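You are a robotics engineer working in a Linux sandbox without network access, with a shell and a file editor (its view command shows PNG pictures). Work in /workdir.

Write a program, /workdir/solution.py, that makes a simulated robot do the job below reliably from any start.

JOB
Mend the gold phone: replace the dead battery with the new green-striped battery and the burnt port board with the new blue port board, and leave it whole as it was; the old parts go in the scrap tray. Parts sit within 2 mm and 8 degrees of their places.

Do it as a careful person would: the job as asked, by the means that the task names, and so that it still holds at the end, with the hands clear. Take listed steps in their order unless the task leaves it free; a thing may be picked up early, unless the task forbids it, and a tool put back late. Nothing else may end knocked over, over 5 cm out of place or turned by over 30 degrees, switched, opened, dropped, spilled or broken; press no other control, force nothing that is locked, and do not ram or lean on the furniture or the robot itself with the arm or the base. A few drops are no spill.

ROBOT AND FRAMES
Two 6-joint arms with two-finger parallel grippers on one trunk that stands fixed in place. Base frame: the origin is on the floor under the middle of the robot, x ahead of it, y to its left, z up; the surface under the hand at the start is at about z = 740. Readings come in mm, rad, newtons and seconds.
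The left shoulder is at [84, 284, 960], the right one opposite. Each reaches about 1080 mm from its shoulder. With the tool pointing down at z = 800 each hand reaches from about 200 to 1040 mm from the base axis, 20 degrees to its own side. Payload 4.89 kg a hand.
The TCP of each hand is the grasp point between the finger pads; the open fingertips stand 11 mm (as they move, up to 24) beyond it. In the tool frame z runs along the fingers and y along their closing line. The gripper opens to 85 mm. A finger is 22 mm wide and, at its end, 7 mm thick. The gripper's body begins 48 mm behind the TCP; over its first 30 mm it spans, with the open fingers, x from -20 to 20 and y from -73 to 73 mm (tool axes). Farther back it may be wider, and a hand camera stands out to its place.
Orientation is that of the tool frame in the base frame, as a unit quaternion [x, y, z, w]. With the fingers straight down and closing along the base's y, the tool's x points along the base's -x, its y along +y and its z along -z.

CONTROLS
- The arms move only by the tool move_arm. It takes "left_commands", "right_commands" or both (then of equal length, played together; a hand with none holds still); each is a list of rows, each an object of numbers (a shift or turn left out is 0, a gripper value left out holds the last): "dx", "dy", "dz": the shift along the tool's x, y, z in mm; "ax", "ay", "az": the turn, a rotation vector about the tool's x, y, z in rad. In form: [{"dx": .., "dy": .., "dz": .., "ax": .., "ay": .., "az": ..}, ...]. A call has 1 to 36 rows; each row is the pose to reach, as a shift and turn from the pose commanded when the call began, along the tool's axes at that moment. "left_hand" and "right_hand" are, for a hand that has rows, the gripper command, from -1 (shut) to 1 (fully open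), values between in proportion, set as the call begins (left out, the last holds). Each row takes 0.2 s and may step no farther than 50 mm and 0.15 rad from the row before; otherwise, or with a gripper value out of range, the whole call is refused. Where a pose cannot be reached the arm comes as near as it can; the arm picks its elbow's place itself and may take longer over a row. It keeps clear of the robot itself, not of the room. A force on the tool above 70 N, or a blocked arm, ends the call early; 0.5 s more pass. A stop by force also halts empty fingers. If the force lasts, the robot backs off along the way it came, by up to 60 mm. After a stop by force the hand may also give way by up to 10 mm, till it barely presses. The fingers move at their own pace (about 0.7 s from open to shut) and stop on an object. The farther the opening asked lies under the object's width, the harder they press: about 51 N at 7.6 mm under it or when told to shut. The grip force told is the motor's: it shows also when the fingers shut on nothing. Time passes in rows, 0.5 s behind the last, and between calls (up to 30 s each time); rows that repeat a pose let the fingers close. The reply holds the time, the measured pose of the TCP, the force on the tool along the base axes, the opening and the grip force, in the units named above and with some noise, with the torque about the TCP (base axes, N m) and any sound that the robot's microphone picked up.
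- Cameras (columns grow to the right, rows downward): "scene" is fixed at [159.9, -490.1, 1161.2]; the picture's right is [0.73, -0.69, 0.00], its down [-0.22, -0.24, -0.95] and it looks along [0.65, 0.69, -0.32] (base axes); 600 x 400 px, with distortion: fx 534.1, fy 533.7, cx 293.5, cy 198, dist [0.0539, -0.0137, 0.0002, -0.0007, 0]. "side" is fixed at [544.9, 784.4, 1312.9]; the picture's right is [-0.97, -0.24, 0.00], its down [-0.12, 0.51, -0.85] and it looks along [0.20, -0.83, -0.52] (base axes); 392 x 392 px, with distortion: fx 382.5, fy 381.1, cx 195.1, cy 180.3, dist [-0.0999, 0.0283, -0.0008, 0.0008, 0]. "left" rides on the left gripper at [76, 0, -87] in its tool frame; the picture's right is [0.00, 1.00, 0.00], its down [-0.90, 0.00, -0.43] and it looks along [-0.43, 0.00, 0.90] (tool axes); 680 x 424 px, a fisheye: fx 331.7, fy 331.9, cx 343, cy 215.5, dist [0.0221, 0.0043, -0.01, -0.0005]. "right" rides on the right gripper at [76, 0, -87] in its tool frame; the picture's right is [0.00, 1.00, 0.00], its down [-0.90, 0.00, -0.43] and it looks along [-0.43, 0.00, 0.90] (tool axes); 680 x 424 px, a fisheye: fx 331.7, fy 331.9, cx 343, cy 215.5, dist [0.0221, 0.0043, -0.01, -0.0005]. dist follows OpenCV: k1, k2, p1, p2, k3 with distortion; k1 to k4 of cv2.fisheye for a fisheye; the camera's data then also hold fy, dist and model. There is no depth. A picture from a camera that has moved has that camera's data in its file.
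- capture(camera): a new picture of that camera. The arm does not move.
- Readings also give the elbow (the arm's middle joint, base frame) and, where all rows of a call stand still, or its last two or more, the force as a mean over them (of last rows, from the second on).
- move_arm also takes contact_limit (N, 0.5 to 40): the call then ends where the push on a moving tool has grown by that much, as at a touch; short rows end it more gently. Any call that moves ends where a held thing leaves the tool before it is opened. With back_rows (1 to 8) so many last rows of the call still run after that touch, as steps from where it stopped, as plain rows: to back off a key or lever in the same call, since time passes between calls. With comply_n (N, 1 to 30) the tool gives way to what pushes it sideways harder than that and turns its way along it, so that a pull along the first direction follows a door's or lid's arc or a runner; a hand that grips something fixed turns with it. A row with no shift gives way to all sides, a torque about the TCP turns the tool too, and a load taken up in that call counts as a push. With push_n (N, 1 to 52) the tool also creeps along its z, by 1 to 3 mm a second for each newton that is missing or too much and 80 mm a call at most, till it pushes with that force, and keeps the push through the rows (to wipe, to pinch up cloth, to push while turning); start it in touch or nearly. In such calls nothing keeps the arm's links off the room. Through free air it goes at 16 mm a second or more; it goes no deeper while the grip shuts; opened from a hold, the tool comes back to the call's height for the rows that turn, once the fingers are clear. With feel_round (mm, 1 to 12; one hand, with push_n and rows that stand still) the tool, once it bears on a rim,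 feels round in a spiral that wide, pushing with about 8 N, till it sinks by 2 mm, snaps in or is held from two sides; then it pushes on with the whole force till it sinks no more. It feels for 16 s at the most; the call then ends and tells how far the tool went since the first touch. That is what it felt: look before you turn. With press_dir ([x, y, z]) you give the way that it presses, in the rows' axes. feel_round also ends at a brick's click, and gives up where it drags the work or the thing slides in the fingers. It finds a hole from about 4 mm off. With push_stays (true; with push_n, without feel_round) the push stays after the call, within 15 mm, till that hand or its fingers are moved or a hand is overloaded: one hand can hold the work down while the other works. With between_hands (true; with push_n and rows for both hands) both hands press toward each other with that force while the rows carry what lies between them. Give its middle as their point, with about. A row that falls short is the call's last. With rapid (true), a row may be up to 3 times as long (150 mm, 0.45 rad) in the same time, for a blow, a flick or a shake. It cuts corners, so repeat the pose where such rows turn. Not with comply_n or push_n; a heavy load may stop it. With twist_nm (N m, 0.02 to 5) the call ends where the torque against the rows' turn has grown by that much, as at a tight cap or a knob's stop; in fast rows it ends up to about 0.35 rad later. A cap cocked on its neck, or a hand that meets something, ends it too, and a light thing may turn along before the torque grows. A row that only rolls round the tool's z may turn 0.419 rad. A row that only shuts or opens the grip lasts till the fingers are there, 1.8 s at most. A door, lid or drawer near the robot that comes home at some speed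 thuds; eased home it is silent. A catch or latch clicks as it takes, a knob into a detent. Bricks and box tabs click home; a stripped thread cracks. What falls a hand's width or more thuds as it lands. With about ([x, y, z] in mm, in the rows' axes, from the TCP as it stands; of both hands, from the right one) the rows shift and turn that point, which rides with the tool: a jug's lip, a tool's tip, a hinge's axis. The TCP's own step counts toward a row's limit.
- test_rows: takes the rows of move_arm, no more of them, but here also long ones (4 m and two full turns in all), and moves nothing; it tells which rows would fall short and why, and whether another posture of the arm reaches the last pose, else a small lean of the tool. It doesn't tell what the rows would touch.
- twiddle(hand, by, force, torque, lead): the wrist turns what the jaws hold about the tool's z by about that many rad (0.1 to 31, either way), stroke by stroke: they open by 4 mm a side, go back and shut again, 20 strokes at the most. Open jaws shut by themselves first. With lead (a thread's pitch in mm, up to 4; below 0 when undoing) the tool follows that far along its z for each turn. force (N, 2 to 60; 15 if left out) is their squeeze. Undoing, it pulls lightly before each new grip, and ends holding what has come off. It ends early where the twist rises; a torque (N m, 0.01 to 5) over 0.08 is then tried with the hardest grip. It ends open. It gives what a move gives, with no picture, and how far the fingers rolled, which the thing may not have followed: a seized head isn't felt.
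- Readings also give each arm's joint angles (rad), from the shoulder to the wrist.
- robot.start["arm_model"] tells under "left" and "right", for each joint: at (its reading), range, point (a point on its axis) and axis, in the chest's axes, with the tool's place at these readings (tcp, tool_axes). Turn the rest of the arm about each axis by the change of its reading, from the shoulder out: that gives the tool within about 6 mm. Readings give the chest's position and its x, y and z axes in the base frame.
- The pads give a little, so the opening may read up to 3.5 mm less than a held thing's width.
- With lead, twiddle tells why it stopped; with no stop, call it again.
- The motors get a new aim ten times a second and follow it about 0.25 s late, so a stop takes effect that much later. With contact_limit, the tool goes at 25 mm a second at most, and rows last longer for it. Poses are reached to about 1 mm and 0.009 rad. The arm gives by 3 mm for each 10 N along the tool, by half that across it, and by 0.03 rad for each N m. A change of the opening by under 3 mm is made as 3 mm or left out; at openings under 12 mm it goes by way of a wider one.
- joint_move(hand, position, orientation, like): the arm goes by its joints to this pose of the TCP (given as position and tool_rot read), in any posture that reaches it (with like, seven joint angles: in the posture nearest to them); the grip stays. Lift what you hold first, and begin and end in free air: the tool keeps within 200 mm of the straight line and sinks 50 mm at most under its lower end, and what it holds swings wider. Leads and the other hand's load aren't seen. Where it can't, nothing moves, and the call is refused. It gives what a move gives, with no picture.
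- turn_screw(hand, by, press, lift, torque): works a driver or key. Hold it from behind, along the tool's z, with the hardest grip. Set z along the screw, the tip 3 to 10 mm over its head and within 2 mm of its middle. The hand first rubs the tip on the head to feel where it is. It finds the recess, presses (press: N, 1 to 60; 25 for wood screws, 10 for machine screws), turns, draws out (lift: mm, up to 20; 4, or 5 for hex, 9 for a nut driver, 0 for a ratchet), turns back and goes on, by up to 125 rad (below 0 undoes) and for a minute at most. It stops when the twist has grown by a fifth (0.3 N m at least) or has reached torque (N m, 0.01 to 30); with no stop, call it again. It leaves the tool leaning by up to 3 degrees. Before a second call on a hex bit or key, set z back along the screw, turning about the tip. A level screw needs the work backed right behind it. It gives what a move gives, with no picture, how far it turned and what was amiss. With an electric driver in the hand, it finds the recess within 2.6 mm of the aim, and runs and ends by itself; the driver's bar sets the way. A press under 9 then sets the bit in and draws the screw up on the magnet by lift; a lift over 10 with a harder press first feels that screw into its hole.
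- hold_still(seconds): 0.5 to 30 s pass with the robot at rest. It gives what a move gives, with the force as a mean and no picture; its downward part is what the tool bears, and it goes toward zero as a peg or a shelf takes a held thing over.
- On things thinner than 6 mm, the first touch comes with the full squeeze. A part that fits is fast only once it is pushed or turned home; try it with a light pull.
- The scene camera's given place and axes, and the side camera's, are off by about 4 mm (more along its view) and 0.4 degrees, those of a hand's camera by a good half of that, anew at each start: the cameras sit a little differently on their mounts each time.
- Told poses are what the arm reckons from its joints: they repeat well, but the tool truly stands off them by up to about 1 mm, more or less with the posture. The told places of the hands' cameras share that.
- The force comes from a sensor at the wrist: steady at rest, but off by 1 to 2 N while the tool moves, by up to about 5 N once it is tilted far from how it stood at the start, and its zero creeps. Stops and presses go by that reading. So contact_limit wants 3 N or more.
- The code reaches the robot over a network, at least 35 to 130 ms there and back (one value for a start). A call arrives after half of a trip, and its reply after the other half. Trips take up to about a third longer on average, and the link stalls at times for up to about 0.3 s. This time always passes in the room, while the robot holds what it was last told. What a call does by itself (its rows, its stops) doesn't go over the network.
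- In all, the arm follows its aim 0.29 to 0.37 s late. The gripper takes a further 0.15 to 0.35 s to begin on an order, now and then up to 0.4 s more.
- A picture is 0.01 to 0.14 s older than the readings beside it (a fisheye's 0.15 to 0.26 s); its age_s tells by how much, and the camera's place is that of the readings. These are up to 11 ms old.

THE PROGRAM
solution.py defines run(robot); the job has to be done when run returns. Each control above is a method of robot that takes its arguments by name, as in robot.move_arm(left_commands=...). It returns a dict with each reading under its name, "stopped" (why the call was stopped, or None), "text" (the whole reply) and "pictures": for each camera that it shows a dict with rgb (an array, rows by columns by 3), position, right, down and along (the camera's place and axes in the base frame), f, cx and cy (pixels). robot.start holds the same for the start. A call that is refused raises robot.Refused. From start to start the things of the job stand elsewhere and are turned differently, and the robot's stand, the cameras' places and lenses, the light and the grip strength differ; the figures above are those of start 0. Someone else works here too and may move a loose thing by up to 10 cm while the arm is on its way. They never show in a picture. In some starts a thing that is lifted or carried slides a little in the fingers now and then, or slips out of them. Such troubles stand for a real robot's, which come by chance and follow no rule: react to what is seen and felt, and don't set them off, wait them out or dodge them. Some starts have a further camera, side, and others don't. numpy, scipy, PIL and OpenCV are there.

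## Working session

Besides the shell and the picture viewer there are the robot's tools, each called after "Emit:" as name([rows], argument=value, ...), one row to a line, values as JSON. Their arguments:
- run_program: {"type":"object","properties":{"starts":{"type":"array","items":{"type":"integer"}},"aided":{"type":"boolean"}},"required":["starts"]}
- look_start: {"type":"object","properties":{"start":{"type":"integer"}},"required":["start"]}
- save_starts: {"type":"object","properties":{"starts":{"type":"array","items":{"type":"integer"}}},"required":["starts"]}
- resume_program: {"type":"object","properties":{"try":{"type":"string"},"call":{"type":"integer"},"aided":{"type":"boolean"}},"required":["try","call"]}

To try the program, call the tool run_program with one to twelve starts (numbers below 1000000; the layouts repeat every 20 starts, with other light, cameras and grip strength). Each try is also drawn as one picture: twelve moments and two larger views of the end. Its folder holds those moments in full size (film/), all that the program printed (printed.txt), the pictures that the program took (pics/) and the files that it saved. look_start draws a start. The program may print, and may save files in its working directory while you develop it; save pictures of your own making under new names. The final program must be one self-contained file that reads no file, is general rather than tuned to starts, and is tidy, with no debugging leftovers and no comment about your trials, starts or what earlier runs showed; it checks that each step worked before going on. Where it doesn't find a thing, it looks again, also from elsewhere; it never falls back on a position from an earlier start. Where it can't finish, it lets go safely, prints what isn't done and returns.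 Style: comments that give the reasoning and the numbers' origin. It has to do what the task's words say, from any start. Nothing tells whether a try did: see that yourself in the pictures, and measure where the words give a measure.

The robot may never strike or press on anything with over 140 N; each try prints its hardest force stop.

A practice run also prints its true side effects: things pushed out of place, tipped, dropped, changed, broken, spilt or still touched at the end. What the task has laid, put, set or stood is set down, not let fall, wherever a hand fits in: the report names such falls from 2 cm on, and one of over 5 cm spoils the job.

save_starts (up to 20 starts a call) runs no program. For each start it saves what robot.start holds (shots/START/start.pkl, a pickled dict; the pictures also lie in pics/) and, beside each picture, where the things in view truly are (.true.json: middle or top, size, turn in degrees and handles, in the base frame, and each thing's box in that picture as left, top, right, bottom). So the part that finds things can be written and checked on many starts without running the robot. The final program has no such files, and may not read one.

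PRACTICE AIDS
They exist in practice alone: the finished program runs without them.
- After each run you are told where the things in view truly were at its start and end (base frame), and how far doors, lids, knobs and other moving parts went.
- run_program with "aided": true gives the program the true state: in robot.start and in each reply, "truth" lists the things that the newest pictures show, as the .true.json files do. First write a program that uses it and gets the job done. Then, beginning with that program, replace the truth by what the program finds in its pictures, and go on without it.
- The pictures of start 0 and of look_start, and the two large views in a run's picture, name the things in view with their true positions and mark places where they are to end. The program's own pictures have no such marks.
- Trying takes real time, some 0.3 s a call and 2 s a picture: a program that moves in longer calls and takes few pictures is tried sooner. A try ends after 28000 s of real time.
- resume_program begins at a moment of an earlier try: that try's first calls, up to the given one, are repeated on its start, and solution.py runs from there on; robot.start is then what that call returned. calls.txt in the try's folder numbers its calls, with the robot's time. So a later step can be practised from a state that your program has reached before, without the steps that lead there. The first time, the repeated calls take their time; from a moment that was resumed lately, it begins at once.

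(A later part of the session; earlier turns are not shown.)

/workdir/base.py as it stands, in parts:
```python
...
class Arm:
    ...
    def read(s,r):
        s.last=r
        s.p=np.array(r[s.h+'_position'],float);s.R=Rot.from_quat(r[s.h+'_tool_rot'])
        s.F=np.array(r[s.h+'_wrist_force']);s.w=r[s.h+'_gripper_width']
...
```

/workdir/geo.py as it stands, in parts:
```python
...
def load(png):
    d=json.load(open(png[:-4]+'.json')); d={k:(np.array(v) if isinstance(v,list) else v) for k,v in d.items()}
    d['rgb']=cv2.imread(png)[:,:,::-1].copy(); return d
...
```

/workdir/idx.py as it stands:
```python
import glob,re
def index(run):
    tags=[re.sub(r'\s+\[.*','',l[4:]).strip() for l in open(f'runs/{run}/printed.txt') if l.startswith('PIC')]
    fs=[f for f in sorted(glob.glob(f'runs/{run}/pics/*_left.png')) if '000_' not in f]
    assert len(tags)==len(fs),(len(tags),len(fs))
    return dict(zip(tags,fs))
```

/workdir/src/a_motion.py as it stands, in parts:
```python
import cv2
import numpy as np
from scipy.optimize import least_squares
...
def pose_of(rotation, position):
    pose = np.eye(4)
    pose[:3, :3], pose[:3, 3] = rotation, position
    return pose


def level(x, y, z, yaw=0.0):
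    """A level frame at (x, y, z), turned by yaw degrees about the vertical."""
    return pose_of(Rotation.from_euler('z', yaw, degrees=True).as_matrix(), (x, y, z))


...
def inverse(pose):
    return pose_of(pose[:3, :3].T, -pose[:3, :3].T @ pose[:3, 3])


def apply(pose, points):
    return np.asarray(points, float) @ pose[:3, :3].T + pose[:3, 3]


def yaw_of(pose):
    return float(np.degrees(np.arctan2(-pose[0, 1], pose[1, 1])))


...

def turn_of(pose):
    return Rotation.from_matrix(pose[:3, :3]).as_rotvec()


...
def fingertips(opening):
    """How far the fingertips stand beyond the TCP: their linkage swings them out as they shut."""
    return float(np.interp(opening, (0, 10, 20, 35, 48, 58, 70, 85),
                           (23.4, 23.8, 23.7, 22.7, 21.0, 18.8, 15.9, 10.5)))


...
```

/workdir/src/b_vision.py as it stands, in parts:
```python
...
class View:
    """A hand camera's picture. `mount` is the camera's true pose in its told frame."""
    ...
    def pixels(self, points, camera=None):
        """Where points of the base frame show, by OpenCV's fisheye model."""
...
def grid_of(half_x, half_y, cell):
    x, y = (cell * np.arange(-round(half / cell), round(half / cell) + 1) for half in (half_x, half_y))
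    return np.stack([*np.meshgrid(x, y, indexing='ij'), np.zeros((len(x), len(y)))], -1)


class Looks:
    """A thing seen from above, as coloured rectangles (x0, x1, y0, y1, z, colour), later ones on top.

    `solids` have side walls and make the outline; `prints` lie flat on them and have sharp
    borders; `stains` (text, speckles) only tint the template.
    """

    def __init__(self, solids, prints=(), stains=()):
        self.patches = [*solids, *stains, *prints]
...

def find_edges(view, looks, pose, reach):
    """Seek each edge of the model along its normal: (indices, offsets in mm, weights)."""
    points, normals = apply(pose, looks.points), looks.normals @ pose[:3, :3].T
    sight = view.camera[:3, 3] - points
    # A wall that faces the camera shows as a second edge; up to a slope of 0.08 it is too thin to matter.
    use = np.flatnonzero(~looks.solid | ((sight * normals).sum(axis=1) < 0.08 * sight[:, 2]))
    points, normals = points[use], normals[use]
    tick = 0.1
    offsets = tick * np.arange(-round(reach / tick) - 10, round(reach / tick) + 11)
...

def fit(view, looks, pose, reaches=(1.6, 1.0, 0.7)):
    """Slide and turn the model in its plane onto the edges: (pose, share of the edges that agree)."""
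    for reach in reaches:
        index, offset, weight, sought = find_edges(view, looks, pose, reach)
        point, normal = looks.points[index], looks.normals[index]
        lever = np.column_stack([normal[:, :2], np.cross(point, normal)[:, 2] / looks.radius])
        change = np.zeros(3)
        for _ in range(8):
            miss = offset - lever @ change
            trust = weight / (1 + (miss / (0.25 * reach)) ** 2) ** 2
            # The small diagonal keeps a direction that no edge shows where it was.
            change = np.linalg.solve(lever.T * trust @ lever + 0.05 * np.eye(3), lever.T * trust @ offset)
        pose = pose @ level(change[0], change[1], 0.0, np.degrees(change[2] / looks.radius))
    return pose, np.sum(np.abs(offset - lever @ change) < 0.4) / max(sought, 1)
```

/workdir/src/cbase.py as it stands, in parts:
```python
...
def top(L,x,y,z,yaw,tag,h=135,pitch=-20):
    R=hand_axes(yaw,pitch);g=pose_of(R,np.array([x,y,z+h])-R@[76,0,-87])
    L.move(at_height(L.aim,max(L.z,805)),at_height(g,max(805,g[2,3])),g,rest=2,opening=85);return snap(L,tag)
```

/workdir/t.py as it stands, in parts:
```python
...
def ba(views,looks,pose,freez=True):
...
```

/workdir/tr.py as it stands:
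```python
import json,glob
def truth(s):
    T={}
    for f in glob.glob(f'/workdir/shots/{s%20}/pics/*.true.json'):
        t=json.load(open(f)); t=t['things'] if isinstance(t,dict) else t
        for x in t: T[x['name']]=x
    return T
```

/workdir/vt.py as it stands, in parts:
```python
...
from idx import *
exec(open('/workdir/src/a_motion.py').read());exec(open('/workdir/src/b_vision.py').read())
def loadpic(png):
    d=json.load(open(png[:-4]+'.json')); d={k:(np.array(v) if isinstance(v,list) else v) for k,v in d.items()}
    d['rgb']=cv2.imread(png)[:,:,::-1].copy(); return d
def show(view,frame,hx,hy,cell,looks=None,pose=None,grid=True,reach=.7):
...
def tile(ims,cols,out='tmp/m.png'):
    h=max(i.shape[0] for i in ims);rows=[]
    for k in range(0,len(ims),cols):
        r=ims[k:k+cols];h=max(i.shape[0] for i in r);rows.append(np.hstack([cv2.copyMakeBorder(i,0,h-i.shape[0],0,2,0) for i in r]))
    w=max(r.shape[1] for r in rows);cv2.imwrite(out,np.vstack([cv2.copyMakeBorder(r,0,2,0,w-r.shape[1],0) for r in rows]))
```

View /workdir/tmp/m.png

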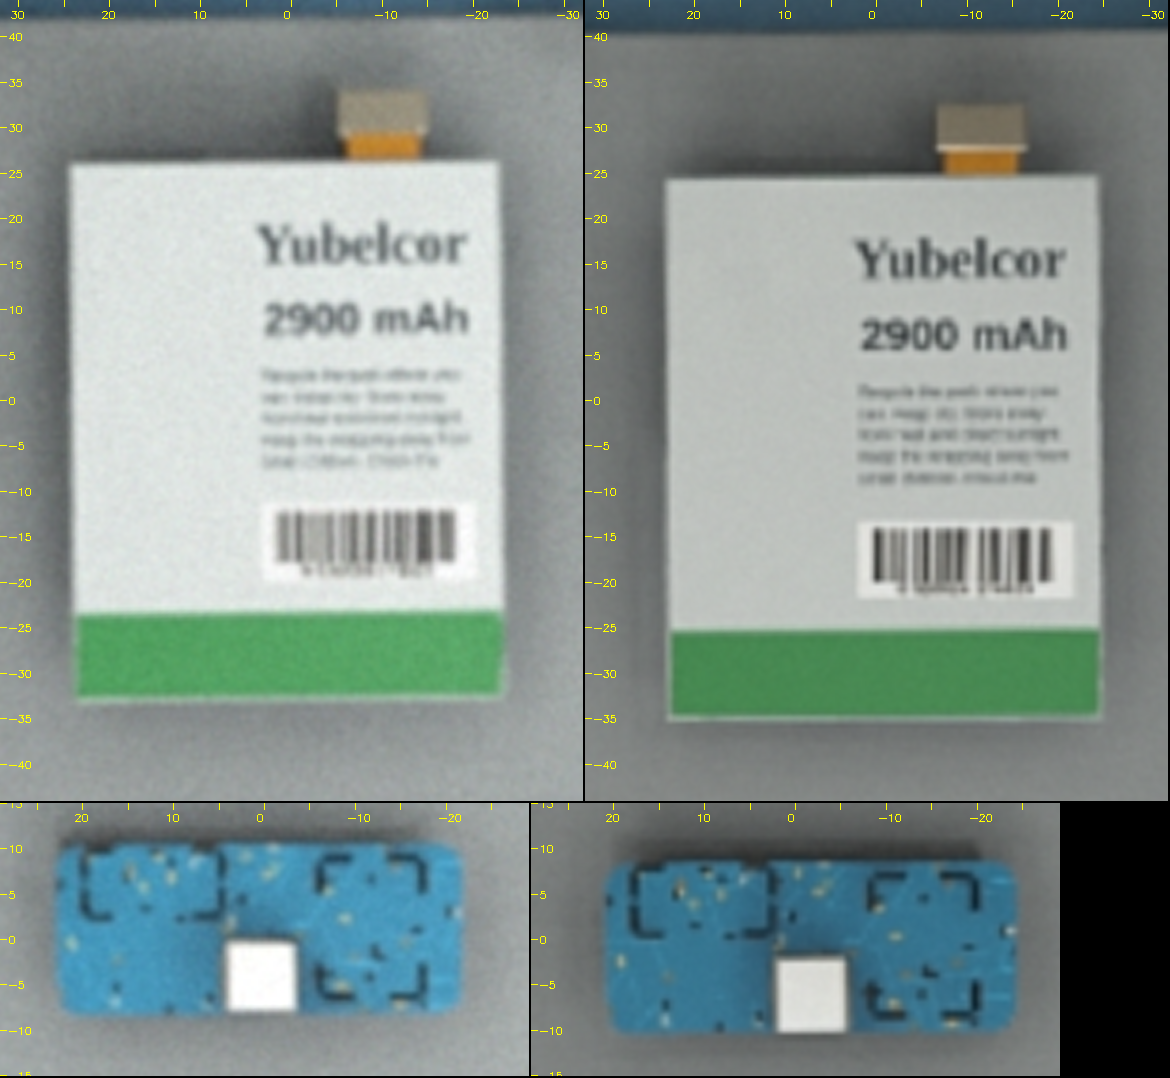

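```bash
cd /workdir; python - <<'EOF'
s=open('src/b_vision.py').read()
a=s.index('class Looks:'); b=s.index('def find_edges')
new='''Patch = namedtuple('Patch', 'x0 x1 y0 y1 colour z corner', defaults=(0.0, 0.0))


class Looks:
    """A thing seen from above, as coloured rectangles with rounded corners, later ones on top.

    `solids` have side walls and make the outline; `prints` lie flat on them and have sharp
    borders; `stains` (text, speckles) only tint the template.
    """

    def __init__(self, solids, prints=(), stains=()):
        solids, prints, stains = ([Patch(*patch) for patch in kind] for kind in (solids, prints, stains))
        self.patches = solids + prints + stains
        self.half = np.abs([patch[:4] for patch in solids]).reshape(-1, 2, 2).max(axis=(0, 2))
        self.radius = float(np.hypot(*self.half))
        points, normals, solid = [], [], []
        self.owner = []  # DEV
        for patch in solids + prints:
            x0, x1, y0, y1, _, z, corner = patch
            corners = np.array([(x0, y0, z), (x1, y0, z), (x1, y1, z), (x0, y1, z)], float)
            for a, b in zip(corners, np.roll(corners, -1, axis=0)):
                length = np.linalg.norm(b - a)
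                margin = corner + 0.9    # blur rounds even a sharp corner over about 2 pixels
                if length > 2 * margin:
                    for way in np.linspace(margin, length - margin, int(np.clip(length / 1.2, 3, 30))):
                        points.append(a + way / length * (b - a))
                        normals.append(np.cross(b - a, (0, 0, 1)) / length)
                        solid.append(patch in solids)
                        self.owner.append((self.patches.index(patch), int(round(normals[-1][0] + 2 * normals[-1][1]))))  # DEV
        points, normals = np.array(points), np.array(normals)
        inside, outside = self.paint(points - 0.2 * normals), self.paint(points + 0.2 * normals)
        shows = np.isnan(outside[:, 0]) | (np.abs(outside - inside).sum(axis=1) > 40)
        self.points, self.normals, self.solid = points[shows], normals[shows], np.array(solid)[shows]
        self.step = (outside - inside)[shows]    # NaN on the outline: any ground may lie there
        self.owner = [o for o, k in zip(self.owner, shows) if k]  # DEV

    def paint(self, points, ground=np.nan):
        colours = np.empty(points.shape, np.float32)
        colours[...] = ground
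        x, y = points[..., 0], points[..., 1]
        for x0, x1, y0, y1, colour, _, corner in self.patches:
            beyond = np.hypot(x - np.clip(x, x0 + corner, x1 - corner), y - np.clip(y, y0 + corner, y1 - corner))
            colours[beyond <= corner] = colour
        return colours


'''
open('src/b_vision.py','w').write(s[:a]+new+s[b:])
s=open('src/a_motion.py').read()
s=s.replace('import cv2\n','from collections import namedtuple\n\nimport cv2\n',1)
open('src/a_motion.py','w').write(s)
EOF
cat > src/c_models.py <<'EOF'
GOLD, BLACK, DARK, GREY = (195, 155, 85), (35, 35, 38), (62, 62, 62), (120, 120, 115)
WHITE, STEEL, ORANGE = (215, 218, 212), (190, 190, 180), (210, 145, 65)
GREEN, BLUE, BROWN, RED = (75, 155, 88), (60, 140, 180), (85, 72, 52), (175, 45, 42)
M = dict(
 shell=Looks([(-63, 63, -29, 29, GOLD, 0, 7)], [(44.5, 59, 9, 24, BLACK, 0, 2)]),
 speaker=Looks([(-8.5, 8.5, -23, 23, DARK, 0, 2.5)],
               [(-5, 5, 3.3, 19.3, STEEL, 0, 3.5), (-3.6, 3.6, 4.7, 17.9, DARK, 0, 2.2)],
               [(-1, 1.6, -19, -1, GREY)]),
 guard=Looks([(-13.3, 0.3, -24, 24, DARK), (-13.3, 13.3, -24, 10.5, DARK)],
             [(0.7, 9.7, -20.3, -10.8, WHITE), (9, 10.2, -5.8, 7.2, GOLD), (1.5, 10.2, -5.8, -4.6, GOLD),
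              (1.5, 2.7, -5.8, 5.4, GOLD), (-3.2, 2.7, 4.2, 5.4, GOLD)],
             [(2.2, 8.2, -18.8, -12.3, GREY)]),
 retainer=Looks([(-4, 4, -22.5, 22.5, STEEL)], [], [(-3, -1, 19.5, 21.5, DARK, 0, 1), (-3, -1, -21.5, -19.5, DARK, 0, 1)]),
 ribbon=Looks([(33.5, 40.5, -7, 7, DARK, -0.5), (-40.5, -33.5, -7, 7, DARK, -0.5), (-36.3, 36.3, -6.1, 6.1, ORANGE)], [],
              [(23.5, 26.5, -3, 3, WHITE), (26.5, 29.5, -1.6, 1.6, WHITE)]),
 battery=Looks([(-30, 30, -24, 24, DARK)], [(-29.7, -20, -23.7, 23.7, GREY), (-16.6, -8, -20.7, 2.7, WHITE)],
               [(30, 33, -15, -7, ORANGE), (-2, 6, -12, -4, RED), (18, 22, -20, 3, GREY), (10, 14, -20, 3, GREY)]),
 newbattery=Looks([(-30, 30, -24, 24, WHITE)], [(-29.7, -20, -23.7, 23.7, GREEN)],
               [(30, 33, -15, -7, ORANGE), (-14.5, -9, -19, 1, GREY), (18, 22, -20, 3, GREY), (10, 14, -20, 3, GREY)]),
 motor=Looks([(-7, 7, -5, 5, WHITE)], [(-2.9, 2.9, -2.9, 2.9, DARK)]),
 board=Looks([(-9.5, 9.5, -23, 23, BROWN, -3.7, 2.5)], [], [(-9.5, 4, -11, 11, BLACK, -3.7, 5), (-9.5, -1, -4.4, 4.4, BROWN)]),
 newboard=Looks([(-9.5, 9.5, -23, 23, BLUE, -3.7, 2.5), (-9.5, -1, -4.2, 4.2, WHITE)]),
)
EOF
sed -i "s#exec(open('/workdir/src/b_vision.py').read())#exec(open('/workdir/src/b_vision.py').read());exec(open('/workdir/src/c_models.py').read())#" vt.py
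sed -i "s#^GOLD=.*##; s#^shell=Looks.*#shell=M['shell']#" t.py
cat > m4.py <<'EOF'
from t import *
from tr import truth
import pickle,collections,sys
Z={0:771.35,5:773.25,16:772.85,7:771.85}
C={}
for s in Z:
    I=index(f'022_start{s}');y=247 if s==5 else 147
    V=[View(loadpic(I['closed '+t])) for t in ('0','90','-90','0v','-90v','0b')]
    m,p,x,e=ba(V,shell,level(739,y,Z[s]),False)
    C[s]=(m,p);print(s,np.round(x,2),round(e,2))
pickle.dump(C,open('tmp/cal.pkl','wb'))
EOF
python m4.py
cat > m5.py <<'EOF'
from vt import *
from tr import truth
import pickle,collections,sys
C=pickle.load(open('tmp/cal.pkl','rb'))
SEAT=dict(shell=(0,0,8.3),speaker=(-49,0,7.15),guard=(45,0,7.15),retainer=(31,1.3,6.0),ribbon=(-6,12,5.3),battery=(-6,0,4.5),motor=(-49,-13,5.1),board=(-48.5,0,4.9))
prev=dict(shell='closed 0',speaker='after shell 0',guard='after speaker 0',retainer='after guard 0',ribbon='after retainer 0',battery='after ribbon 0',motor='after battery 0',board='after motor 0')
np.set_printoptions(suppress=True,linewidth=200)
def rel(a,b):
    d=inverse(a)@b;return np.array([d[0,3],d[1,3],yaw_of(d)])
for n,(u,v,t) in SEAT.items():
    print(n)
    for s in C:
        m,p=C[s];I=index(f'022_start{s}');seat=p@level(u,v,t-8.3);o=''
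        for tag in (prev[n],n+' hover',n+' gripped'):
            vw=View(loadpic(I[tag]),m);q,sh=fit(vw,M[n],seat)
            o+='  %5.2f %5.2f %5.2f (%.2f) |'%(*rel(seat,q),sh)
        print('  %2d'%s,o)
EOF
python m5.py
```

```text
0 [-1.43 -0.94 -2.2  -0.1   0.3  -0.5   1.01  0.01 -0.36  0.13] 0.24
5 [ 6.8  -5.87 -1.37 -3.91 -4.04 -0.97  0.48  0.64  0.    0.34] 0.48
16 [ 0.84 -1.34 -2.63  0.79  0.09 -0.03 -0.57 -1.63 -0.68  0.23] 0.23
7 [-3.05  0.61  3.87 -0.14 -0.81 -0.1   1.34 -0.59 -0.65  0.08] 0.29
shell
   0    0.09 -0.04  0.05 (0.99) |   0.12 -0.01  0.04 (0.99) |  -0.32  0.10 -0.02 (0.86) |
   5   -0.43  0.55 -0.58 (0.72) |   0.39  0.23 -0.19 (0.63) |  -0.12  0.82 -0.19 (0.59) |
  16   -0.08  0.08 -0.11 (0.99) |  -0.18  0.18 -0.06 (0.98) |  -0.02 -0.01 -0.14 (0.83) |
   7    0.07 -0.13  0.00 (0.90) |   0.27  0.14 -0.16 (0.94) |   0.08  0.08 -0.11 (0.89) |
speaker
   0   -0.03 -0.05  0.33 (1.00) |   0.34  0.01  0.85 (0.97) |   0.21  0.62  1.06 (0.81) |
   5    0.32 -0.60 -0.83 (0.44) |  -0.23  0.43  2.21 (0.84) |  -0.36  0.68  1.96 (0.66) |
  16   -0.44 -0.09 -0.04 (0.97) |   0.23  0.29  0.64 (0.90) |  -0.01  0.85  0.50 (0.69) |
   7   -0.17  0.22  0.01 (0.96) |   0.23  0.22  0.50 (0.89) |   0.39  0.47  1.50 (0.68) |
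guard
   0   -0.16  0.10  0.31 (0.93) |  -0.10  0.07  0.21 (0.88) |   0.03  0.15  0.37 (0.64) |
   5   -0.02  0.41  0.48 (0.90) |  -0.19  0.53  0.40 (0.80) |  -0.35  0.78 -0.34 (0.69) |
  16   -0.25  0.12 -0.40 (0.98) |  -0.05 -0.10  0.32 (0.88) |   0.19  0.09 -0.24 (0.64) |
   7   -0.05  0.27  0.08 (0.94) |  -0.05  0.07  0.40 (0.87) |   0.16  0.14  0.14 (0.65) |
retainer
   0    0.41  0.43 -0.44 (1.00) |   0.10 -0.04 -0.50 (0.93) |   0.58  0.21 -0.43 (1.00) |
   5    0.12 -0.28  0.72 (0.90) |   0.05  0.01  0.30 (0.90) |  -0.05  0.15  0.41 (0.90) |
  16    0.27  0.80  0.55 (0.88) |   0.10  0.25 -0.29 (0.95) |   1.15  0.24 -0.07 (0.98) |
   7    0.10 -0.60  0.01 (0.90) |   0.28  0.29 -0.32 (0.98) |   0.21  0.14 -1.21 (0.81) |
ribbon
   0   -0.39 -0.20  0.01 (0.84) |  -0.26 -0.25 -0.13 (0.83) |  -0.52 -0.35 -0.35 (0.74) |
   5   -0.46  0.28  0.07 (0.64) |  -0.50  0.96  0.84 (0.62) |  -0.17  0.38 -1.22 (0.35) |
  16   -0.90  0.09 -0.09 (0.81) |  -0.44 -0.31  0.08 (0.79) |  -0.33 -0.19 -0.30 (0.78) |
   7   -0.14  0.15 -0.00 (0.80) |  -0.13 -0.57  0.33 (0.78) |  -0.01 -0.45  0.26 (0.78) |
battery
   0   -0.10  0.16  0.15 (0.75) |   0.14 -0.06  0.05 (0.81) |   0.31 -0.02 -0.21 (0.55) |
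   5    0.06 -0.20  1.17 (0.40) |  -0.19  0.36  0.56 (0.66) |  -0.66  0.34 -0.13 (0.54) |
  16   -0.37  0.06  0.16 (0.76) |   0.26  0.14 -0.14 (0.81) |   0.47  0.25 -0.22 (0.66) |
   7   -0.01  0.08 -0.19 (0.74) |   0.48 -0.04 -0.16 (0.75) |  -0.23  0.58  0.07 (0.77) |
motor
   0    0.24  0.49 -0.26 (1.00) |   0.19  0.03 -0.03 (0.86) |   0.58  0.13  0.24 (0.72) |
   5   -0.91  1.19 -0.97 (0.63) |  -0.14  1.29 -1.90 (0.98) |  -0.20 -0.00 -0.70 (0.19) |
  16    0.26  0.23 -0.78 (1.00) |   0.58  0.14  1.44 (0.95) |   0.03  0.38  0.25 (0.72) |
   7    0.07  0.07  0.06 (1.00) |   0.62  0.44 -0.14 (0.91) |   0.53 -0.12  0.25 (0.77) |
board
   0   -0.24 -0.08  0.14 (0.90) |   0.16  0.00 -0.48 (0.57) |   0.04 -0.17 -0.21 (0.36) |
   5   -0.46 -0.60 -1.13 (0.62) |  -0.73  0.42 -0.70 (0.48) |  -0.94  0.25  1.23 (0.43) |
  16   -0.33 -0.08 -0.37 (0.98) |  -0.34  0.15 -0.17 (0.57) |  -0.24  0.07  2.32 (0.43) |
   7   -0.52  0.14 -0.06 (0.97) |  -0.17 -0.29 -0.53 (0.63) |   0.24 -0.86  0.91 (0.56) |
```

```bash
cd /workdir; python - <<'EOF'
s=open('src/b_vision.py').read()
a=s.index('def fit(')
new='''def fit(view, looks, pose, reaches=(1.6, 1.0, 0.7), any_height=False):
    """Slide and turn the model in its plane onto the edges: (pose, share of the edges that agree).

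    With any_height it may also rise or sink, as far as its size in the picture asks for that.
    """
    for reach in reaches:
        index, offset, weight, sought = find_edges(view, looks, pose, reach)
        point, normal = looks.points[index], looks.normals[index]
        sight = point - apply(inverse(pose), view.camera[:3, 3])
        lever = np.column_stack([normal[:, :2], np.cross(point, normal)[:, 2] / looks.radius,
                                 any_height * (sight * normal).sum(axis=1) / -sight[:, 2]])
        # The small diagonal keeps a direction that no edge shows where it was.
        damping = np.diag((0.05, 0.05, 0.05, 0.002))
        change = np.zeros(4)
        for _ in range(8):
            miss = offset - lever @ change
            trust = weight / (1 + (miss / (0.25 * reach)) ** 2) ** 2
            change = np.linalg.solve(lever.T * trust @ lever + damping, lever.T * trust @ offset)
        pose = pose @ level(change[0], change[1], change[3], np.degrees(change[2] / looks.radius))
    return pose, np.sum(np.abs(offset - lever @ change) < 0.4) / max(sought, 1)


def seek(view, looks, guess, reach, turn=180.0):
    """Match the model within reach mm and turn degrees of the guess: [(score, pose)], best first."""
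    pixel = (view.camera[2, 3] - guess[2, 3]) / view.picture['f']
    cell = max(pixel, min(looks.radius / 20, reach / 100))
    margin = 2.0 + 2 * cell
    half = reach + looks.radius + margin
    plan = cv2.GaussianBlur(view.plan(guess, half, half, cell), (0, 0), 0.7)
    middle = (len(plan) - 1) / 2
    grid = grid_of(*(looks.half + margin), cell)
    # The thing may lie on the mat, which fills most of any view, or on something grey or dark.
    grounds = (np.median(plan[plan.sum(axis=2) > 0], axis=0), GREY, BLACK)
    templates = [cv2.GaussianBlur(looks.paint(grid, ground), (0, 0), 0.9) for ground in grounds]
    # From one angle to the next, the thing's ends move by 3 cells.
    steps = int(np.ceil(np.radians(turn) * looks.radius / (3 * cell)))
    hits = []
    for yaw in np.linspace(-turn, turn, 2 * steps + 1):
        turned = cv2.warpAffine(plan, cv2.getRotationMatrix2D((middle, middle), yaw, 1.0), plan.shape[:2],
                                flags=cv2.INTER_LINEAR | cv2.WARP_INVERSE_MAP)
        score = np.max([cv2.matchTemplate(turned, each, cv2.TM_CCOEFF_NORMED) for each in templates], axis=0)
        x, y = (cell * (np.arange(count) - (count - 1) / 2) for count in score.shape)
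        score[(np.hypot(x[:, None], y) > reach) | ~(score < 0.999)] = -1.0
        row, column = np.unravel_index(np.argmax(score), score.shape)
        # Of two ways round that look alike, the one nearer the guess is to win.
        hits.append((score[row, column] - 0.03 * abs(yaw) / 180,
                     guess @ level(0, 0, 0, yaw) @ level(x[row], y[column], 0)))
    best = []
    for score, pose in sorted(hits, key=lambda hit: -hit[0]):
        if all(apart(pose, other) > looks.half.min() for _, other in best):
            best.append((score, pose))
    return best[:3]
'''
open('src/b_vision.py','w').write(s[:a]+new)
s=open('src/a_motion.py').read()
s=s.replace('''def turn_of(pose):''','''def apart(a, b):
    """The level distance between two poses."""
    return float(np.hypot(*(a[:2, 3] - b[:2, 3])))


def turn_of(pose):''',1)
open('src/a_motion.py','w').write(s)
EOF
cat > m6.py <<'EOF'
from vt import *
from tr import truth
import pickle,time
C=pickle.load(open('tmp/cal.pkl','rb'))
np.set_printoptions(suppress=True,linewidth=200)
for s in (0,5,16,7):
    I=index(f'022_start{s}');T=truth(s);v=View(loadpic(I['overview']))
    for n,tn,z in (('shell','gold back shell',771),('newbattery','green-striped battery',758),('newboard','blue port board',758)):
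        t0=time.time();r=seek(v,M[n],level(680,150,z),330)
        print(s,n,T[tn]['centre'][:2],T[tn]['yaw']+90,[(round(float(a),2),*np.round(p[:2,3]).tolist(),round(yaw_of(p))) for a,p in r],round(time.time()-t0,1))
EOF
python m6.py
```

```text
0 shell [739.0, 147.0] 0.0 [(0.93, 739.0, 147.0, 0), (0.75, 377.0, 97.0, -63), (0.62, 952.0, 46.0, -23)] 0.8
0 newbattery [670.0, 27.0] -10.0 [(0.91, 665.0, 28.0, -9), (0.86, 393.0, 302.0, -69), (0.64, 976.0, 151.0, 146)] 2.2
0 newboard [650.0, -64.0] -10.0 [(0.89, 409.0, 265.0, -51), (0.79, 426.0, 89.0, -17), (0.75, 651.0, -62.0, -9)] 4.9
5 shell [739.0, 247.0] 0.0 [(0.92, 739.0, 246.0, 0), (0.75, 378.0, 138.0, -63), (0.53, 362.0, 96.0, -31)] 0.7
5 newbattery [648.0, 76.0] -4.0 [(0.89, 402.0, 244.0, -77), (0.89, 644.0, 73.0, 0), (0.63, 966.0, 142.0, 111)] 2.0
5 newboard [637.0, -17.0] -4.0 [(0.96, 406.0, 282.0, -43), (0.85, 404.0, 1.0, -51), (0.83, 404.0, 11.0, -69)] 4.9
16 shell [739.0, 147.0] 0.0 [(0.94, 739.0, 143.0, 0), (0.67, 952.0, 46.0, -23), (0.51, 973.0, 261.0, 78)] 0.7
16 newbattery [584.0, 0.0] 18.0 [(0.89, 583.0, -5.0, 17), (0.65, 947.0, 169.0, -111), (0.65, 702.0, 141.0, 86)] 2.0
16 newboard [609.0, -89.0] 18.0 [(0.99, 414.0, 83.0, -60), (0.88, 416.0, 184.0, -43), (0.82, 401.0, 315.0, -34)] 5.1
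7 shell [739.0, 147.0] 0.0 [(0.94, 739.0, 150.0, 0), (0.69, 950.0, 51.0, -23), (0.51, 968.0, 157.0, 86)] 0.7
7 newbattery [664.0, 11.0] -22.0 [(0.91, 399.0, 234.0, -60), (0.89, 659.0, 13.0, -26), (0.8, 387.0, 24.0, -43)] 2.0
7 newboard [625.0, -74.0] -22.0 [(0.89, 407.0, 281.0, -60), (0.74, 624.0, -72.0, -17), (0.74, 421.0, 119.0, -34)] 4.9
```

```bash
cd /workdir; python - <<'EOF'
s=open('src/b_vision.py').read()
a=s.index('def seek(')
new='''def likeness(plan, templates):
    """The best normalised correlation with any of the templates (zero mean, one size) at each place."""
    rows, columns = templates[0].shape[:2]
    mean, square = (box(plan, -1, (columns, rows), anchor=(0, 0))[:1 - rows, :1 - columns]
                    for box in (cv2.boxFilter, cv2.sqrBoxFilter))
    spread = rows * columns * np.maximum(square - mean ** 2, 0.0).sum(axis=2)
    scores = []
    for template in templates:
        energy = np.sum(template ** 2)
        # Light and shade explain a contrast of 0.5 to 1.5 times the model's; beyond that the score falls.
        gain = np.clip(np.sqrt(spread / energy), 0.5, 1.5)
        scores.append(2 * cv2.matchTemplate(plan, template, cv2.TM_CCORR) / (gain * energy + spread / gain))
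    return np.max(scores, axis=0)


def seek(view, looks, guess, reach, turn=180.0):
    """Match the model within reach mm and turn degrees of the guess: up to three (score, pose)."""
    pixel = (view.camera[2, 3] - guess[2, 3]) / view.picture['f']
    cell = max(pixel, min(looks.radius / 20, reach / 100))
    margin = 2.0 + 2 * cell
    half = reach + looks.radius + margin
    plan = view.plan(guess, half, half, cell)
    seen = plan.any(axis=2)
    if not seen.any():
        return []
    plan[~seen] = usual = np.median(plan[seen], axis=0)
    plan = cv2.GaussianBlur(plan, (0, 0), 0.7)
    middle = (len(plan) - 1) / 2
    # The thing may lie on the mat, which fills most of any view, or on something grey or dark.
    grid = grid_of(*(looks.half + margin), cell)
    templates = [cv2.GaussianBlur(looks.paint(grid, ground), (0, 0), 0.9) for ground in (usual, GREY, BLACK)]
    templates = [template - template.mean(axis=(0, 1)) for template in templates]
    # From one angle to the next, the thing's ends move by 3 cells.
    steps = int(np.ceil(np.radians(turn) * looks.radius / (3 * cell)))
    hits = []
    for yaw in np.linspace(-turn, turn, 2 * steps + 1):
        turned = cv2.warpAffine(plan, cv2.getRotationMatrix2D((middle, middle), yaw, 1.0), seen.shape,
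                                flags=cv2.INTER_LINEAR | cv2.WARP_INVERSE_MAP)
        score = likeness(turned, templates)
        x, y = (cell * (np.arange(count) - (count - 1) / 2) for count in score.shape)
        score[np.hypot(x[:, None], y) > reach] = -1.0
        row, column = np.unravel_index(np.argmax(score), score.shape)
        # Of two ways round that look alike, the one nearer the guess is to win.
        hits.append((score[row, column] - 0.03 * abs(yaw) / 180,
                     guess @ level(0, 0, 0, yaw) @ level(x[row], y[column], 0)))
    best = []
    for score, pose in sorted(hits, key=lambda hit: -hit[0]):
        if all(apart(pose, other) > looks.half.min() for _, other in best):
            best.append((score, pose))
    return best[:3]
'''
open('src/b_vision.py','w').write(s[:a]+new)
EOF
python m6.py
cat > m7.py <<'EOF'
from vt import *
from tr import truth
import pickle,time
C=pickle.load(open('tmp/cal.pkl','rb'))
np.set_printoptions(suppress=True,linewidth=200)
for s in (0,16,7):
    I=index(f'022_start{s}');m,ph=C[s];c=147
    spots=dict(shell=(550,c+290,8.3),speaker=(600,c+60,5.5),guard=(600,c+140,5.5),retainer=(600,c+210,4.7),ribbon=(500,c+70,4.1),battery=(500,c+150,4.7),motor=(520,c+215,4.1),board=(470,c+215,4.9))
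    for n,(x,y,h) in spots.items():
        v=View(loadpic(I[n+' parked top']),m)
        t0=time.time();r=seek(v,M[n],level(x+20,y-30,740+h+ph[2,3]-771,40),130);o=''
        for a,p in r:
            q,sh=fit(v,M[n],p,(3,1.6,1,.7),True)
            o+=' | %.2f %.2f %6.1f %6.1f %5.1f %4.0f'%(a,sh,q[0,3]-x,q[1,3]-y,q[2,3]-p[2,3],yaw_of(q))
        print('%2d %-9s'%(s,n),o,round(time.time()-t0,1))
EOF
python m7.py
```

```text
0 shell [739.0, 147.0] 0.0 [(0.93, 739.0, 147.0, 0), (0.66, 955.0, 45.0, -23), (0.5, 943.0, 277.0, 94)] 0.8
0 newbattery [670.0, 27.0] -10.0 [(0.91, 665.0, 28.0, -9), (0.65, 974.0, 152.0, 146), (0.63, 960.0, 240.0, -163)] 2.2
0 newboard [650.0, -64.0] -10.0 [(0.75, 651.0, -62.0, -9), (0.7, 853.0, -49.0, -120), (0.69, 857.0, 358.0, -51)] 4.7
5 shell [739.0, 247.0] 0.0 [(0.92, 739.0, 246.0, 0), (0.53, 965.0, 263.0, 23), (0.51, 662.0, 42.0, -70)] 0.8
5 newbattery [648.0, 76.0] -4.0 [(0.89, 644.0, 73.0, 0), (0.63, 966.0, 142.0, 111), (0.6, 975.0, 256.0, 137)] 2.1
5 newboard [637.0, -17.0] -4.0 [(0.78, 638.0, -17.0, 0), (0.71, 849.0, -52.0, 60), (0.7, 849.0, 342.0, -60)] 4.7
16 shell [739.0, 147.0] 0.0 [(0.94, 739.0, 143.0, 0), (0.72, 955.0, 45.0, -23), (0.46, 593.0, -9.0, -94)] 0.8
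16 newbattery [584.0, 0.0] 18.0 [(0.89, 583.0, -5.0, 17), (0.65, 947.0, 169.0, -111), (0.65, 702.0, 141.0, 86)] 2.1
16 newboard [609.0, -89.0] 18.0 [(0.7, 858.0, 347.0, -60), (0.69, 858.0, -57.0, 51), (0.64, 612.0, -91.0, 26)] 4.7
7 shell [739.0, 147.0] 0.0 [(0.94, 739.0, 150.0, 0), (0.75, 953.0, 49.0, -23), (0.49, 665.0, -21.0, -94)] 0.8
7 newbattery [664.0, 11.0] -22.0 [(0.88, 659.0, 13.0, -26), (0.66, 699.0, 149.0, 86), (0.64, 985.0, 252.0, -180)] 2.2
7 newboard [625.0, -74.0] -22.0 [(0.74, 624.0, -72.0, -17), (0.69, 860.0, 392.0, -51), (0.68, 857.0, -48.0, 60)] 4.8
 0 shell      | 0.86 0.96    1.0    0.2  -0.8   -0 | 0.33 0.06   29.0  -16.5  -1.3  -67 | 0.33 0.14  -33.9  -14.6  -2.6   90 4.1
 0 speaker    | 0.78 0.91    1.6    0.7  -0.4    0 | 0.56 0.14   78.9 -144.8   0.8   73 | 0.53 0.16   66.8 -141.4   1.2   83 1.7
 0 guard      | 0.89 0.99    1.0    1.0  -0.0    0 | 0.64 0.19    2.3  -84.5  -7.7  166 | 0.55 0.18   71.0  -54.9   2.2   69 0.8
 0 retainer   | 0.86 1.00    0.9    0.1   0.4    0 | 0.59 0.89   55.9   70.6  -1.5  126 | 0.56 0.81   57.9  -68.1  -1.1   57 1.7
 0 ribbon     | 0.86 1.00    1.2   -1.4  -0.3    1 | 0.33 0.02  130.0   18.7  -5.9   88 | 0.32 0.00  131.2   36.4   0.0   82 2.0
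 0 battery    | 0.76 0.81   -0.5    0.5   0.3    0 | 0.57 0.13   99.5   -9.4  15.7   91 | 0.52 0.06  115.8 -117.5  -0.0 -161 1.8
 0 motor      | 0.92 1.00    1.0   -0.3  -3.0    1 | 0.63 0.66  -32.4  -79.3  -0.6   91 5.5
 0 board      | 0.94 1.00    1.1   -0.2   0.2    0 | 0.66 0.48   54.8  -52.8   6.8   59 | 0.64 0.33   74.1  -65.4   2.3   59 1.6
16 shell      | 0.90 0.93   -0.4   -1.6  -0.9    0 | 0.33 0.04   28.9  -18.9  -2.2  -67 | 0.32 0.09   36.2 -103.2   1.6  -40 3.8
16 speaker    | 0.77 0.84   -0.9   -1.4  -0.2    0 | 0.45 0.18   66.3   33.4   3.4   82 | 0.45 0.15   70.5   64.1  -3.4  121 1.6
16 guard      | 0.90 0.94   -1.0   -1.7  -0.1    0 | 0.57 0.18   -0.2  -79.7  -2.1  166 | 0.55 0.29   55.8  -49.3  11.0   58 0.8
16 retainer   | 0.87 1.00   -0.3   -1.7  -1.2    0 | 0.55 0.81   54.0   67.5  -1.7  124 | 0.53 0.78   55.2  -68.4  -0.0   56 1.7
16 ribbon     | 0.89 0.98   -1.0   -3.0  -0.5    0 | 0.33 0.00  123.3   15.2   0.0   88 | 0.33 0.20   71.0 -125.1   0.1  104 2.0
16 battery    | 0.77 0.81   -2.2   -1.9  -0.0    0 | 0.51 0.04  113.8 -119.0  -0.6 -162 | 0.50 0.11   98.5   73.5  -0.9   86 1.8
16 motor      | 0.90 1.00   -0.0   -0.7  -7.8    0 | 0.61 0.66  -34.1  -82.4  -2.0   92 5.5
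16 board      | 0.94 0.97   -0.2   -0.5   0.0   -0 | 0.68 0.40   52.4  -53.1   5.5   59 | 0.64 0.33   72.2  -65.7   3.1   59 1.6
 7 shell      | 0.90 1.00    1.0   -0.4  -0.4    0 | 0.33 0.04  -38.6  -17.6  -1.9   79 | 0.33 0.05   28.1  -17.3   2.1  -66 3.8
 7 speaker    | 0.75 0.87    1.1    0.3   0.3    0 | 0.56 0.22   49.6 -149.5  -2.7   62 | 0.52 0.24   32.1 -159.0  -5.1  -22 1.6
 7 guard      | 0.90 1.00    0.8    0.3   0.0    0 | 0.58 0.12    2.4  -78.7  -0.5  165 | 0.53 0.16   62.6  -51.2   5.0   66 0.8
 7 retainer   | 0.85 1.00    2.2    0.0  -0.8    0 | 0.57 0.81   56.5  -68.4   0.9   56 | 0.55 0.86   54.6   70.7   0.2  129 1.7
 7 ribbon     | 0.89 1.00    1.2   -0.6  -0.5    0 | 0.34 0.00  128.8   38.0   0.0   82 | 0.34 0.00  127.2   14.9  -1.7   88 2.0
 7 battery    | 0.75 0.83   -0.4   -1.1   0.1   -0 | 0.51 0.11  103.5  -13.3  -1.0   99 | 0.50 0.02  120.5 -112.2  -0.0  173 1.8
 7 motor      | 0.92 1.00   -0.3   -0.8  -6.6    0 | 0.60 0.71  -33.1  -81.8  -1.6   91 5.4
 7 board      | 0.93 0.93    0.9   -1.1   0.2   -0 | 0.68 0.36   52.3  -55.7 -16.2   59 | 0.65 0.35   72.9  -64.2   1.2   59 1.6
```

```bash
cd /workdir; cat > m8.py <<'EOF'
from vt import *
import pickle
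C=pickle.load(open('tmp/cal.pkl','rb'))
m,ph=C[0];I=index('022_start0');ims=[]
def hull(v,w):
    # tool pose from told camera
    cam=pose_of(np.column_stack([(0,1,0),(-.9,0,-.43)/np.hypot(.9,.43),(-.43,0,.9)/np.hypot(.9,.43)]),(76,0,-87))
    tool=v.told@inverse(cam);im=v.rgb[:,:,::-1].astype(np.uint8).copy()
    for sgn in (1,-1):
        t=fingertips(w)
        P=[(x,sgn*(w/2+dy),z) for x in(-11,11) for dy,z in ((0,t),(7,t),(0,t-37),)]+[(x,sgn*y,z) for x in (-20,20) for y,z in((w/2+31,t-45),(73,-48),(0,-48))]
        for p in v.pixels(apply(tool,P)): cv2.circle(im,tuple(int(a) for a in p),2,(0,0,255),-1)
    return im
for tag,w in (('retainer parked top',85),('shell lifted',58),('retainer lifted',45),('ribbon lifted',81),('motor lifted',14),('board hover',14)):
    ims.append(hull(View(loadpic(I[tag]),m),w))
tile(ims,2)
EOF
python m8.py
```

```text
(no output)
```

View /workdir/tmp/m.png

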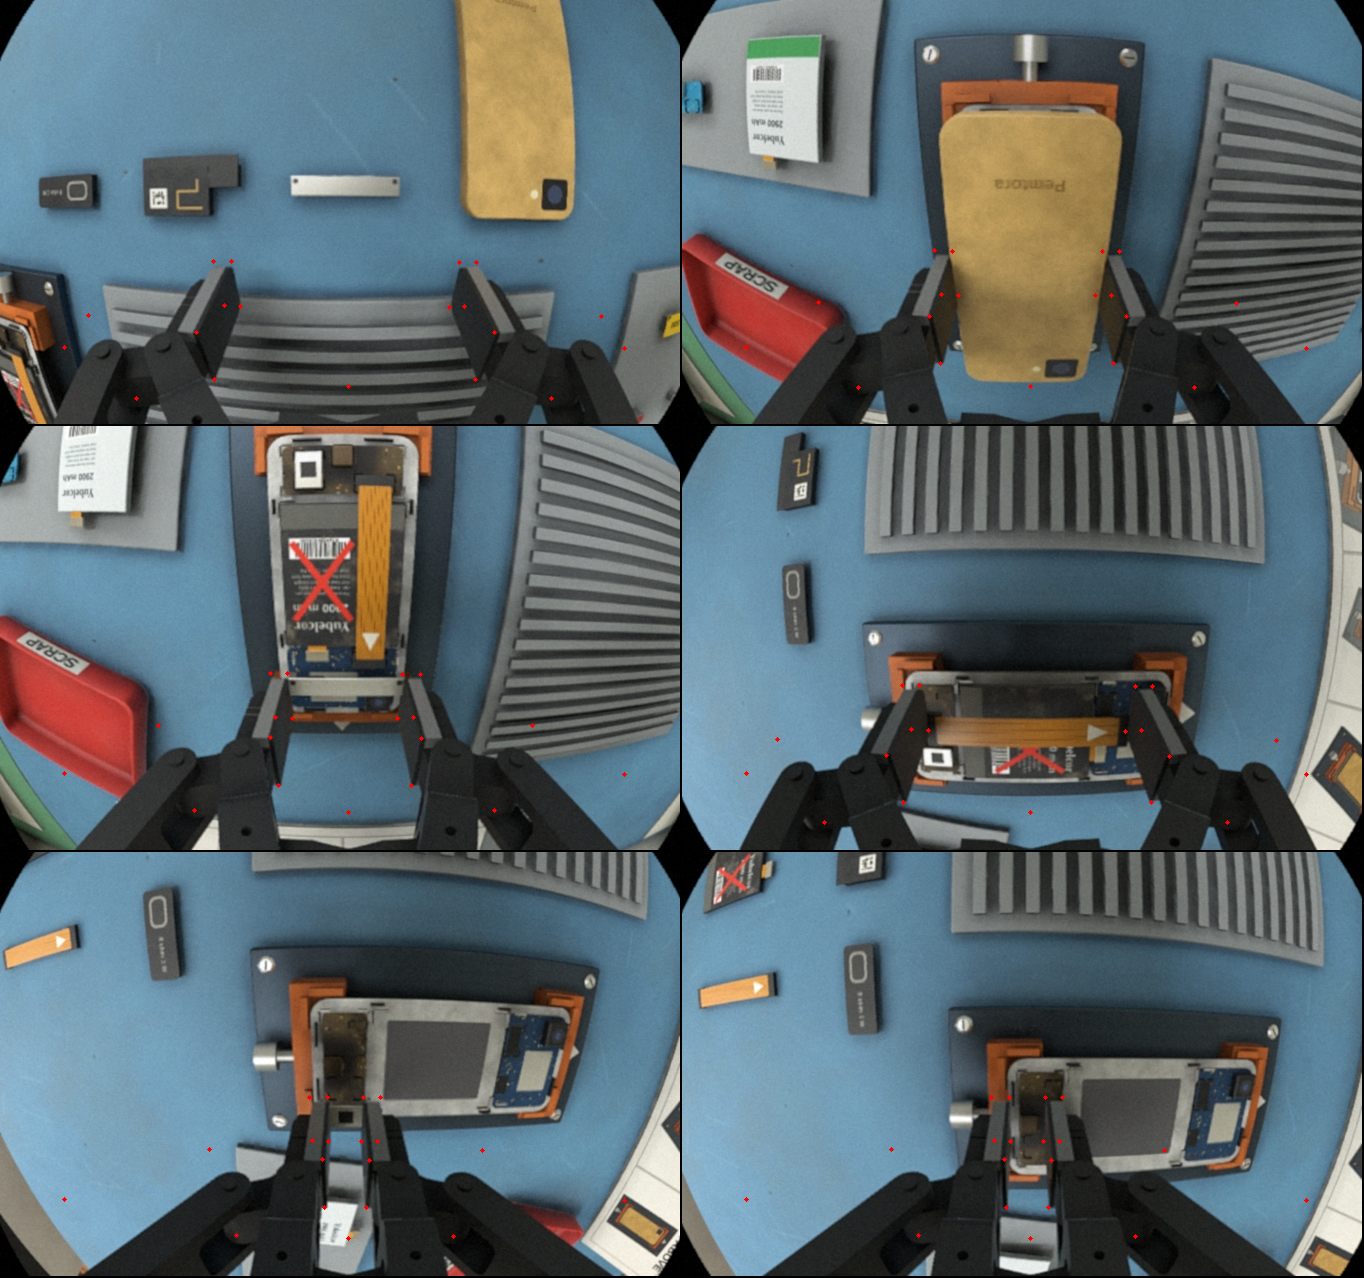

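```bash
cd /workdir; python - <<'EOF'
import pickle,numpy as np
for s in (0,3,5,11):
    d=pickle.load(open(f'shots/{s}/start.pkl','rb'))
    from scipy.spatial.transform import Rotation
    R=Rotation.from_quat(d['left_tool_rot']).as_matrix();p=d['pictures']['left']
    print(d['left_tool_rot'],d['left_position'],d['right_position'],np.round(R.T@(np.array(p['position'])-d['left_position']),1),np.round(R.T@p['along'],3),p['f'],p['rgb'].shape,p.get('model'))
for s in range(20):
    d=pickle.load(open(f'shots/{s}/start.pkl','rb'));p=d['pictures']['left'];print(s,p['rgb'].shape,p['f'],p.get('model'),d['left_position'],d['right_position'])
EOF
cat > m9.py <<'EOF'
from vt import *
from tr import truth
import pickle
C=pickle.load(open('tmp/cal.pkl','rb'))
ims=[]
for s in (0,16):
    m,p=C[s];I=index(f'022_start{s}');T=truth(s);t=T['scrap tray']
    v=View(loadpic(I['tray']),m);ims.append(show(v,level(*t['centre'][:2],765,t['yaw']+90),70,90,.3))
v=View(loadpic(I['overview']),m);ims.append(show(v,level(680,200,741),290,520,1))
tile(ims,2)
EOF
python m9.py
```

```text
[0.0, 1.0, -0.002, 0.0] [675.7, 390.3, 1069.6] [630.9, -212.1, 1042.9] [ 74.7   0.6 -87.1] [-0.431  0.     0.903] 331.7 (424, 680, 3) fisheye
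[0.0, 1.0, 0.0, 0.0] [554.2, 270.4, 986.3] [527.9, -187.3, 1065.8] [ 74.6   0.2 -87.2] [-0.431  0.001  0.902] 331.7 (424, 680, 3) fisheye
[-0.001, 1.0, 0.0, 0.002] [568.5, 507.2, 983.7] [554.3, -83.7, 1004.1] [ 75.4   1.1 -87.2] [-0.43   0.001  0.903] 331.7 (424, 680, 3) fisheye
[0.0, 1.0, 0.0, 0.0] [446.8, 435.0, 1012.6] [560.2, -16.1, 997.5] [ 75.2  -1.  -87.1] [-0.429 -0.     0.904] 331.7 (424, 680, 3) fisheye
0 (424, 680, 3) 331.7 fisheye [675.7, 390.3, 1069.6] [630.9, -212.1, 1042.9]
1 (424, 680, 3) 331.7 fisheye [630.2, 496.3, 990.6] [550.1, -107.9, 1006.2]
2 (424, 680, 3) 331.7 fisheye [552.6, 266.9, 1063.7] [616.5, -109.1, 986.2]
3 (424, 680, 3) 331.7 fisheye [554.2, 270.4, 986.3] [527.9, -187.3, 1065.8]
4 (424, 680, 3) 331.7 fisheye [510.8, 321.6, 991.2] [550.6, -103.3, 1040.2]
5 (424, 680, 3) 331.7 fisheye [568.5, 507.2, 983.7] [554.3, -83.7, 1004.1]
6 (424, 680, 3) 331.7 fisheye [502.5, 248.2, 1052.5] [536.1, -162.9, 990.6]
7 (424, 680, 3) 331.7 fisheye [649.2, 412.7, 1081.8] [692.3, -177.5, 996.0]
8 (424, 680, 3) 331.7 fisheye [613.7, 452.8, 1086.4] [552.5, -94.7, 1048.9]
9 (424, 680, 3) 331.7 fisheye [546.3, 310.0, 1061.8] [551.5, -99.1, 1039.1]
10 (424, 680, 3) 331.7 fisheye [603.0, 442.7, 988.8] [544.1, -136.3, 1001.1]
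11 (424, 680, 3) 331.7 fisheye [446.8, 435.0, 1012.6] [560.2, -16.1, 997.5]
12 (424, 680, 3) 331.7 fisheye [682.6, 412.6, 1011.8] [528.8, -185.1, 1062.1]
13 (424, 680, 3) 331.7 fisheye [608.0, 373.8, 1036.7] [551.1, -102.4, 1068.8]
14 (424, 680, 3) 331.7 fisheye [626.7, 324.5, 1016.4] [548.7, -113.6, 1081.8]
15 (424, 680, 3) 331.7 fisheye [635.4, 437.3, 1014.0] [610.4, -129.9, 1048.4]
16 (424, 680, 3) 331.7 fisheye [574.4, 320.0, 1012.5] [549.3, -111.1, 1048.9]
17 (424, 680, 3) 331.7 fisheye [515.9, 316.1, 1028.0] [536.5, -162.5, 1042.5]
18 (424, 680, 3) 331.7 fisheye [631.6, 437.6, 1000.4] [600.3, -123.8, 1040.8]
19 (424, 680, 3) 331.7 fisheye [639.8, 436.5, 1036.5] [567.9, -196.6, 1028.5]
```

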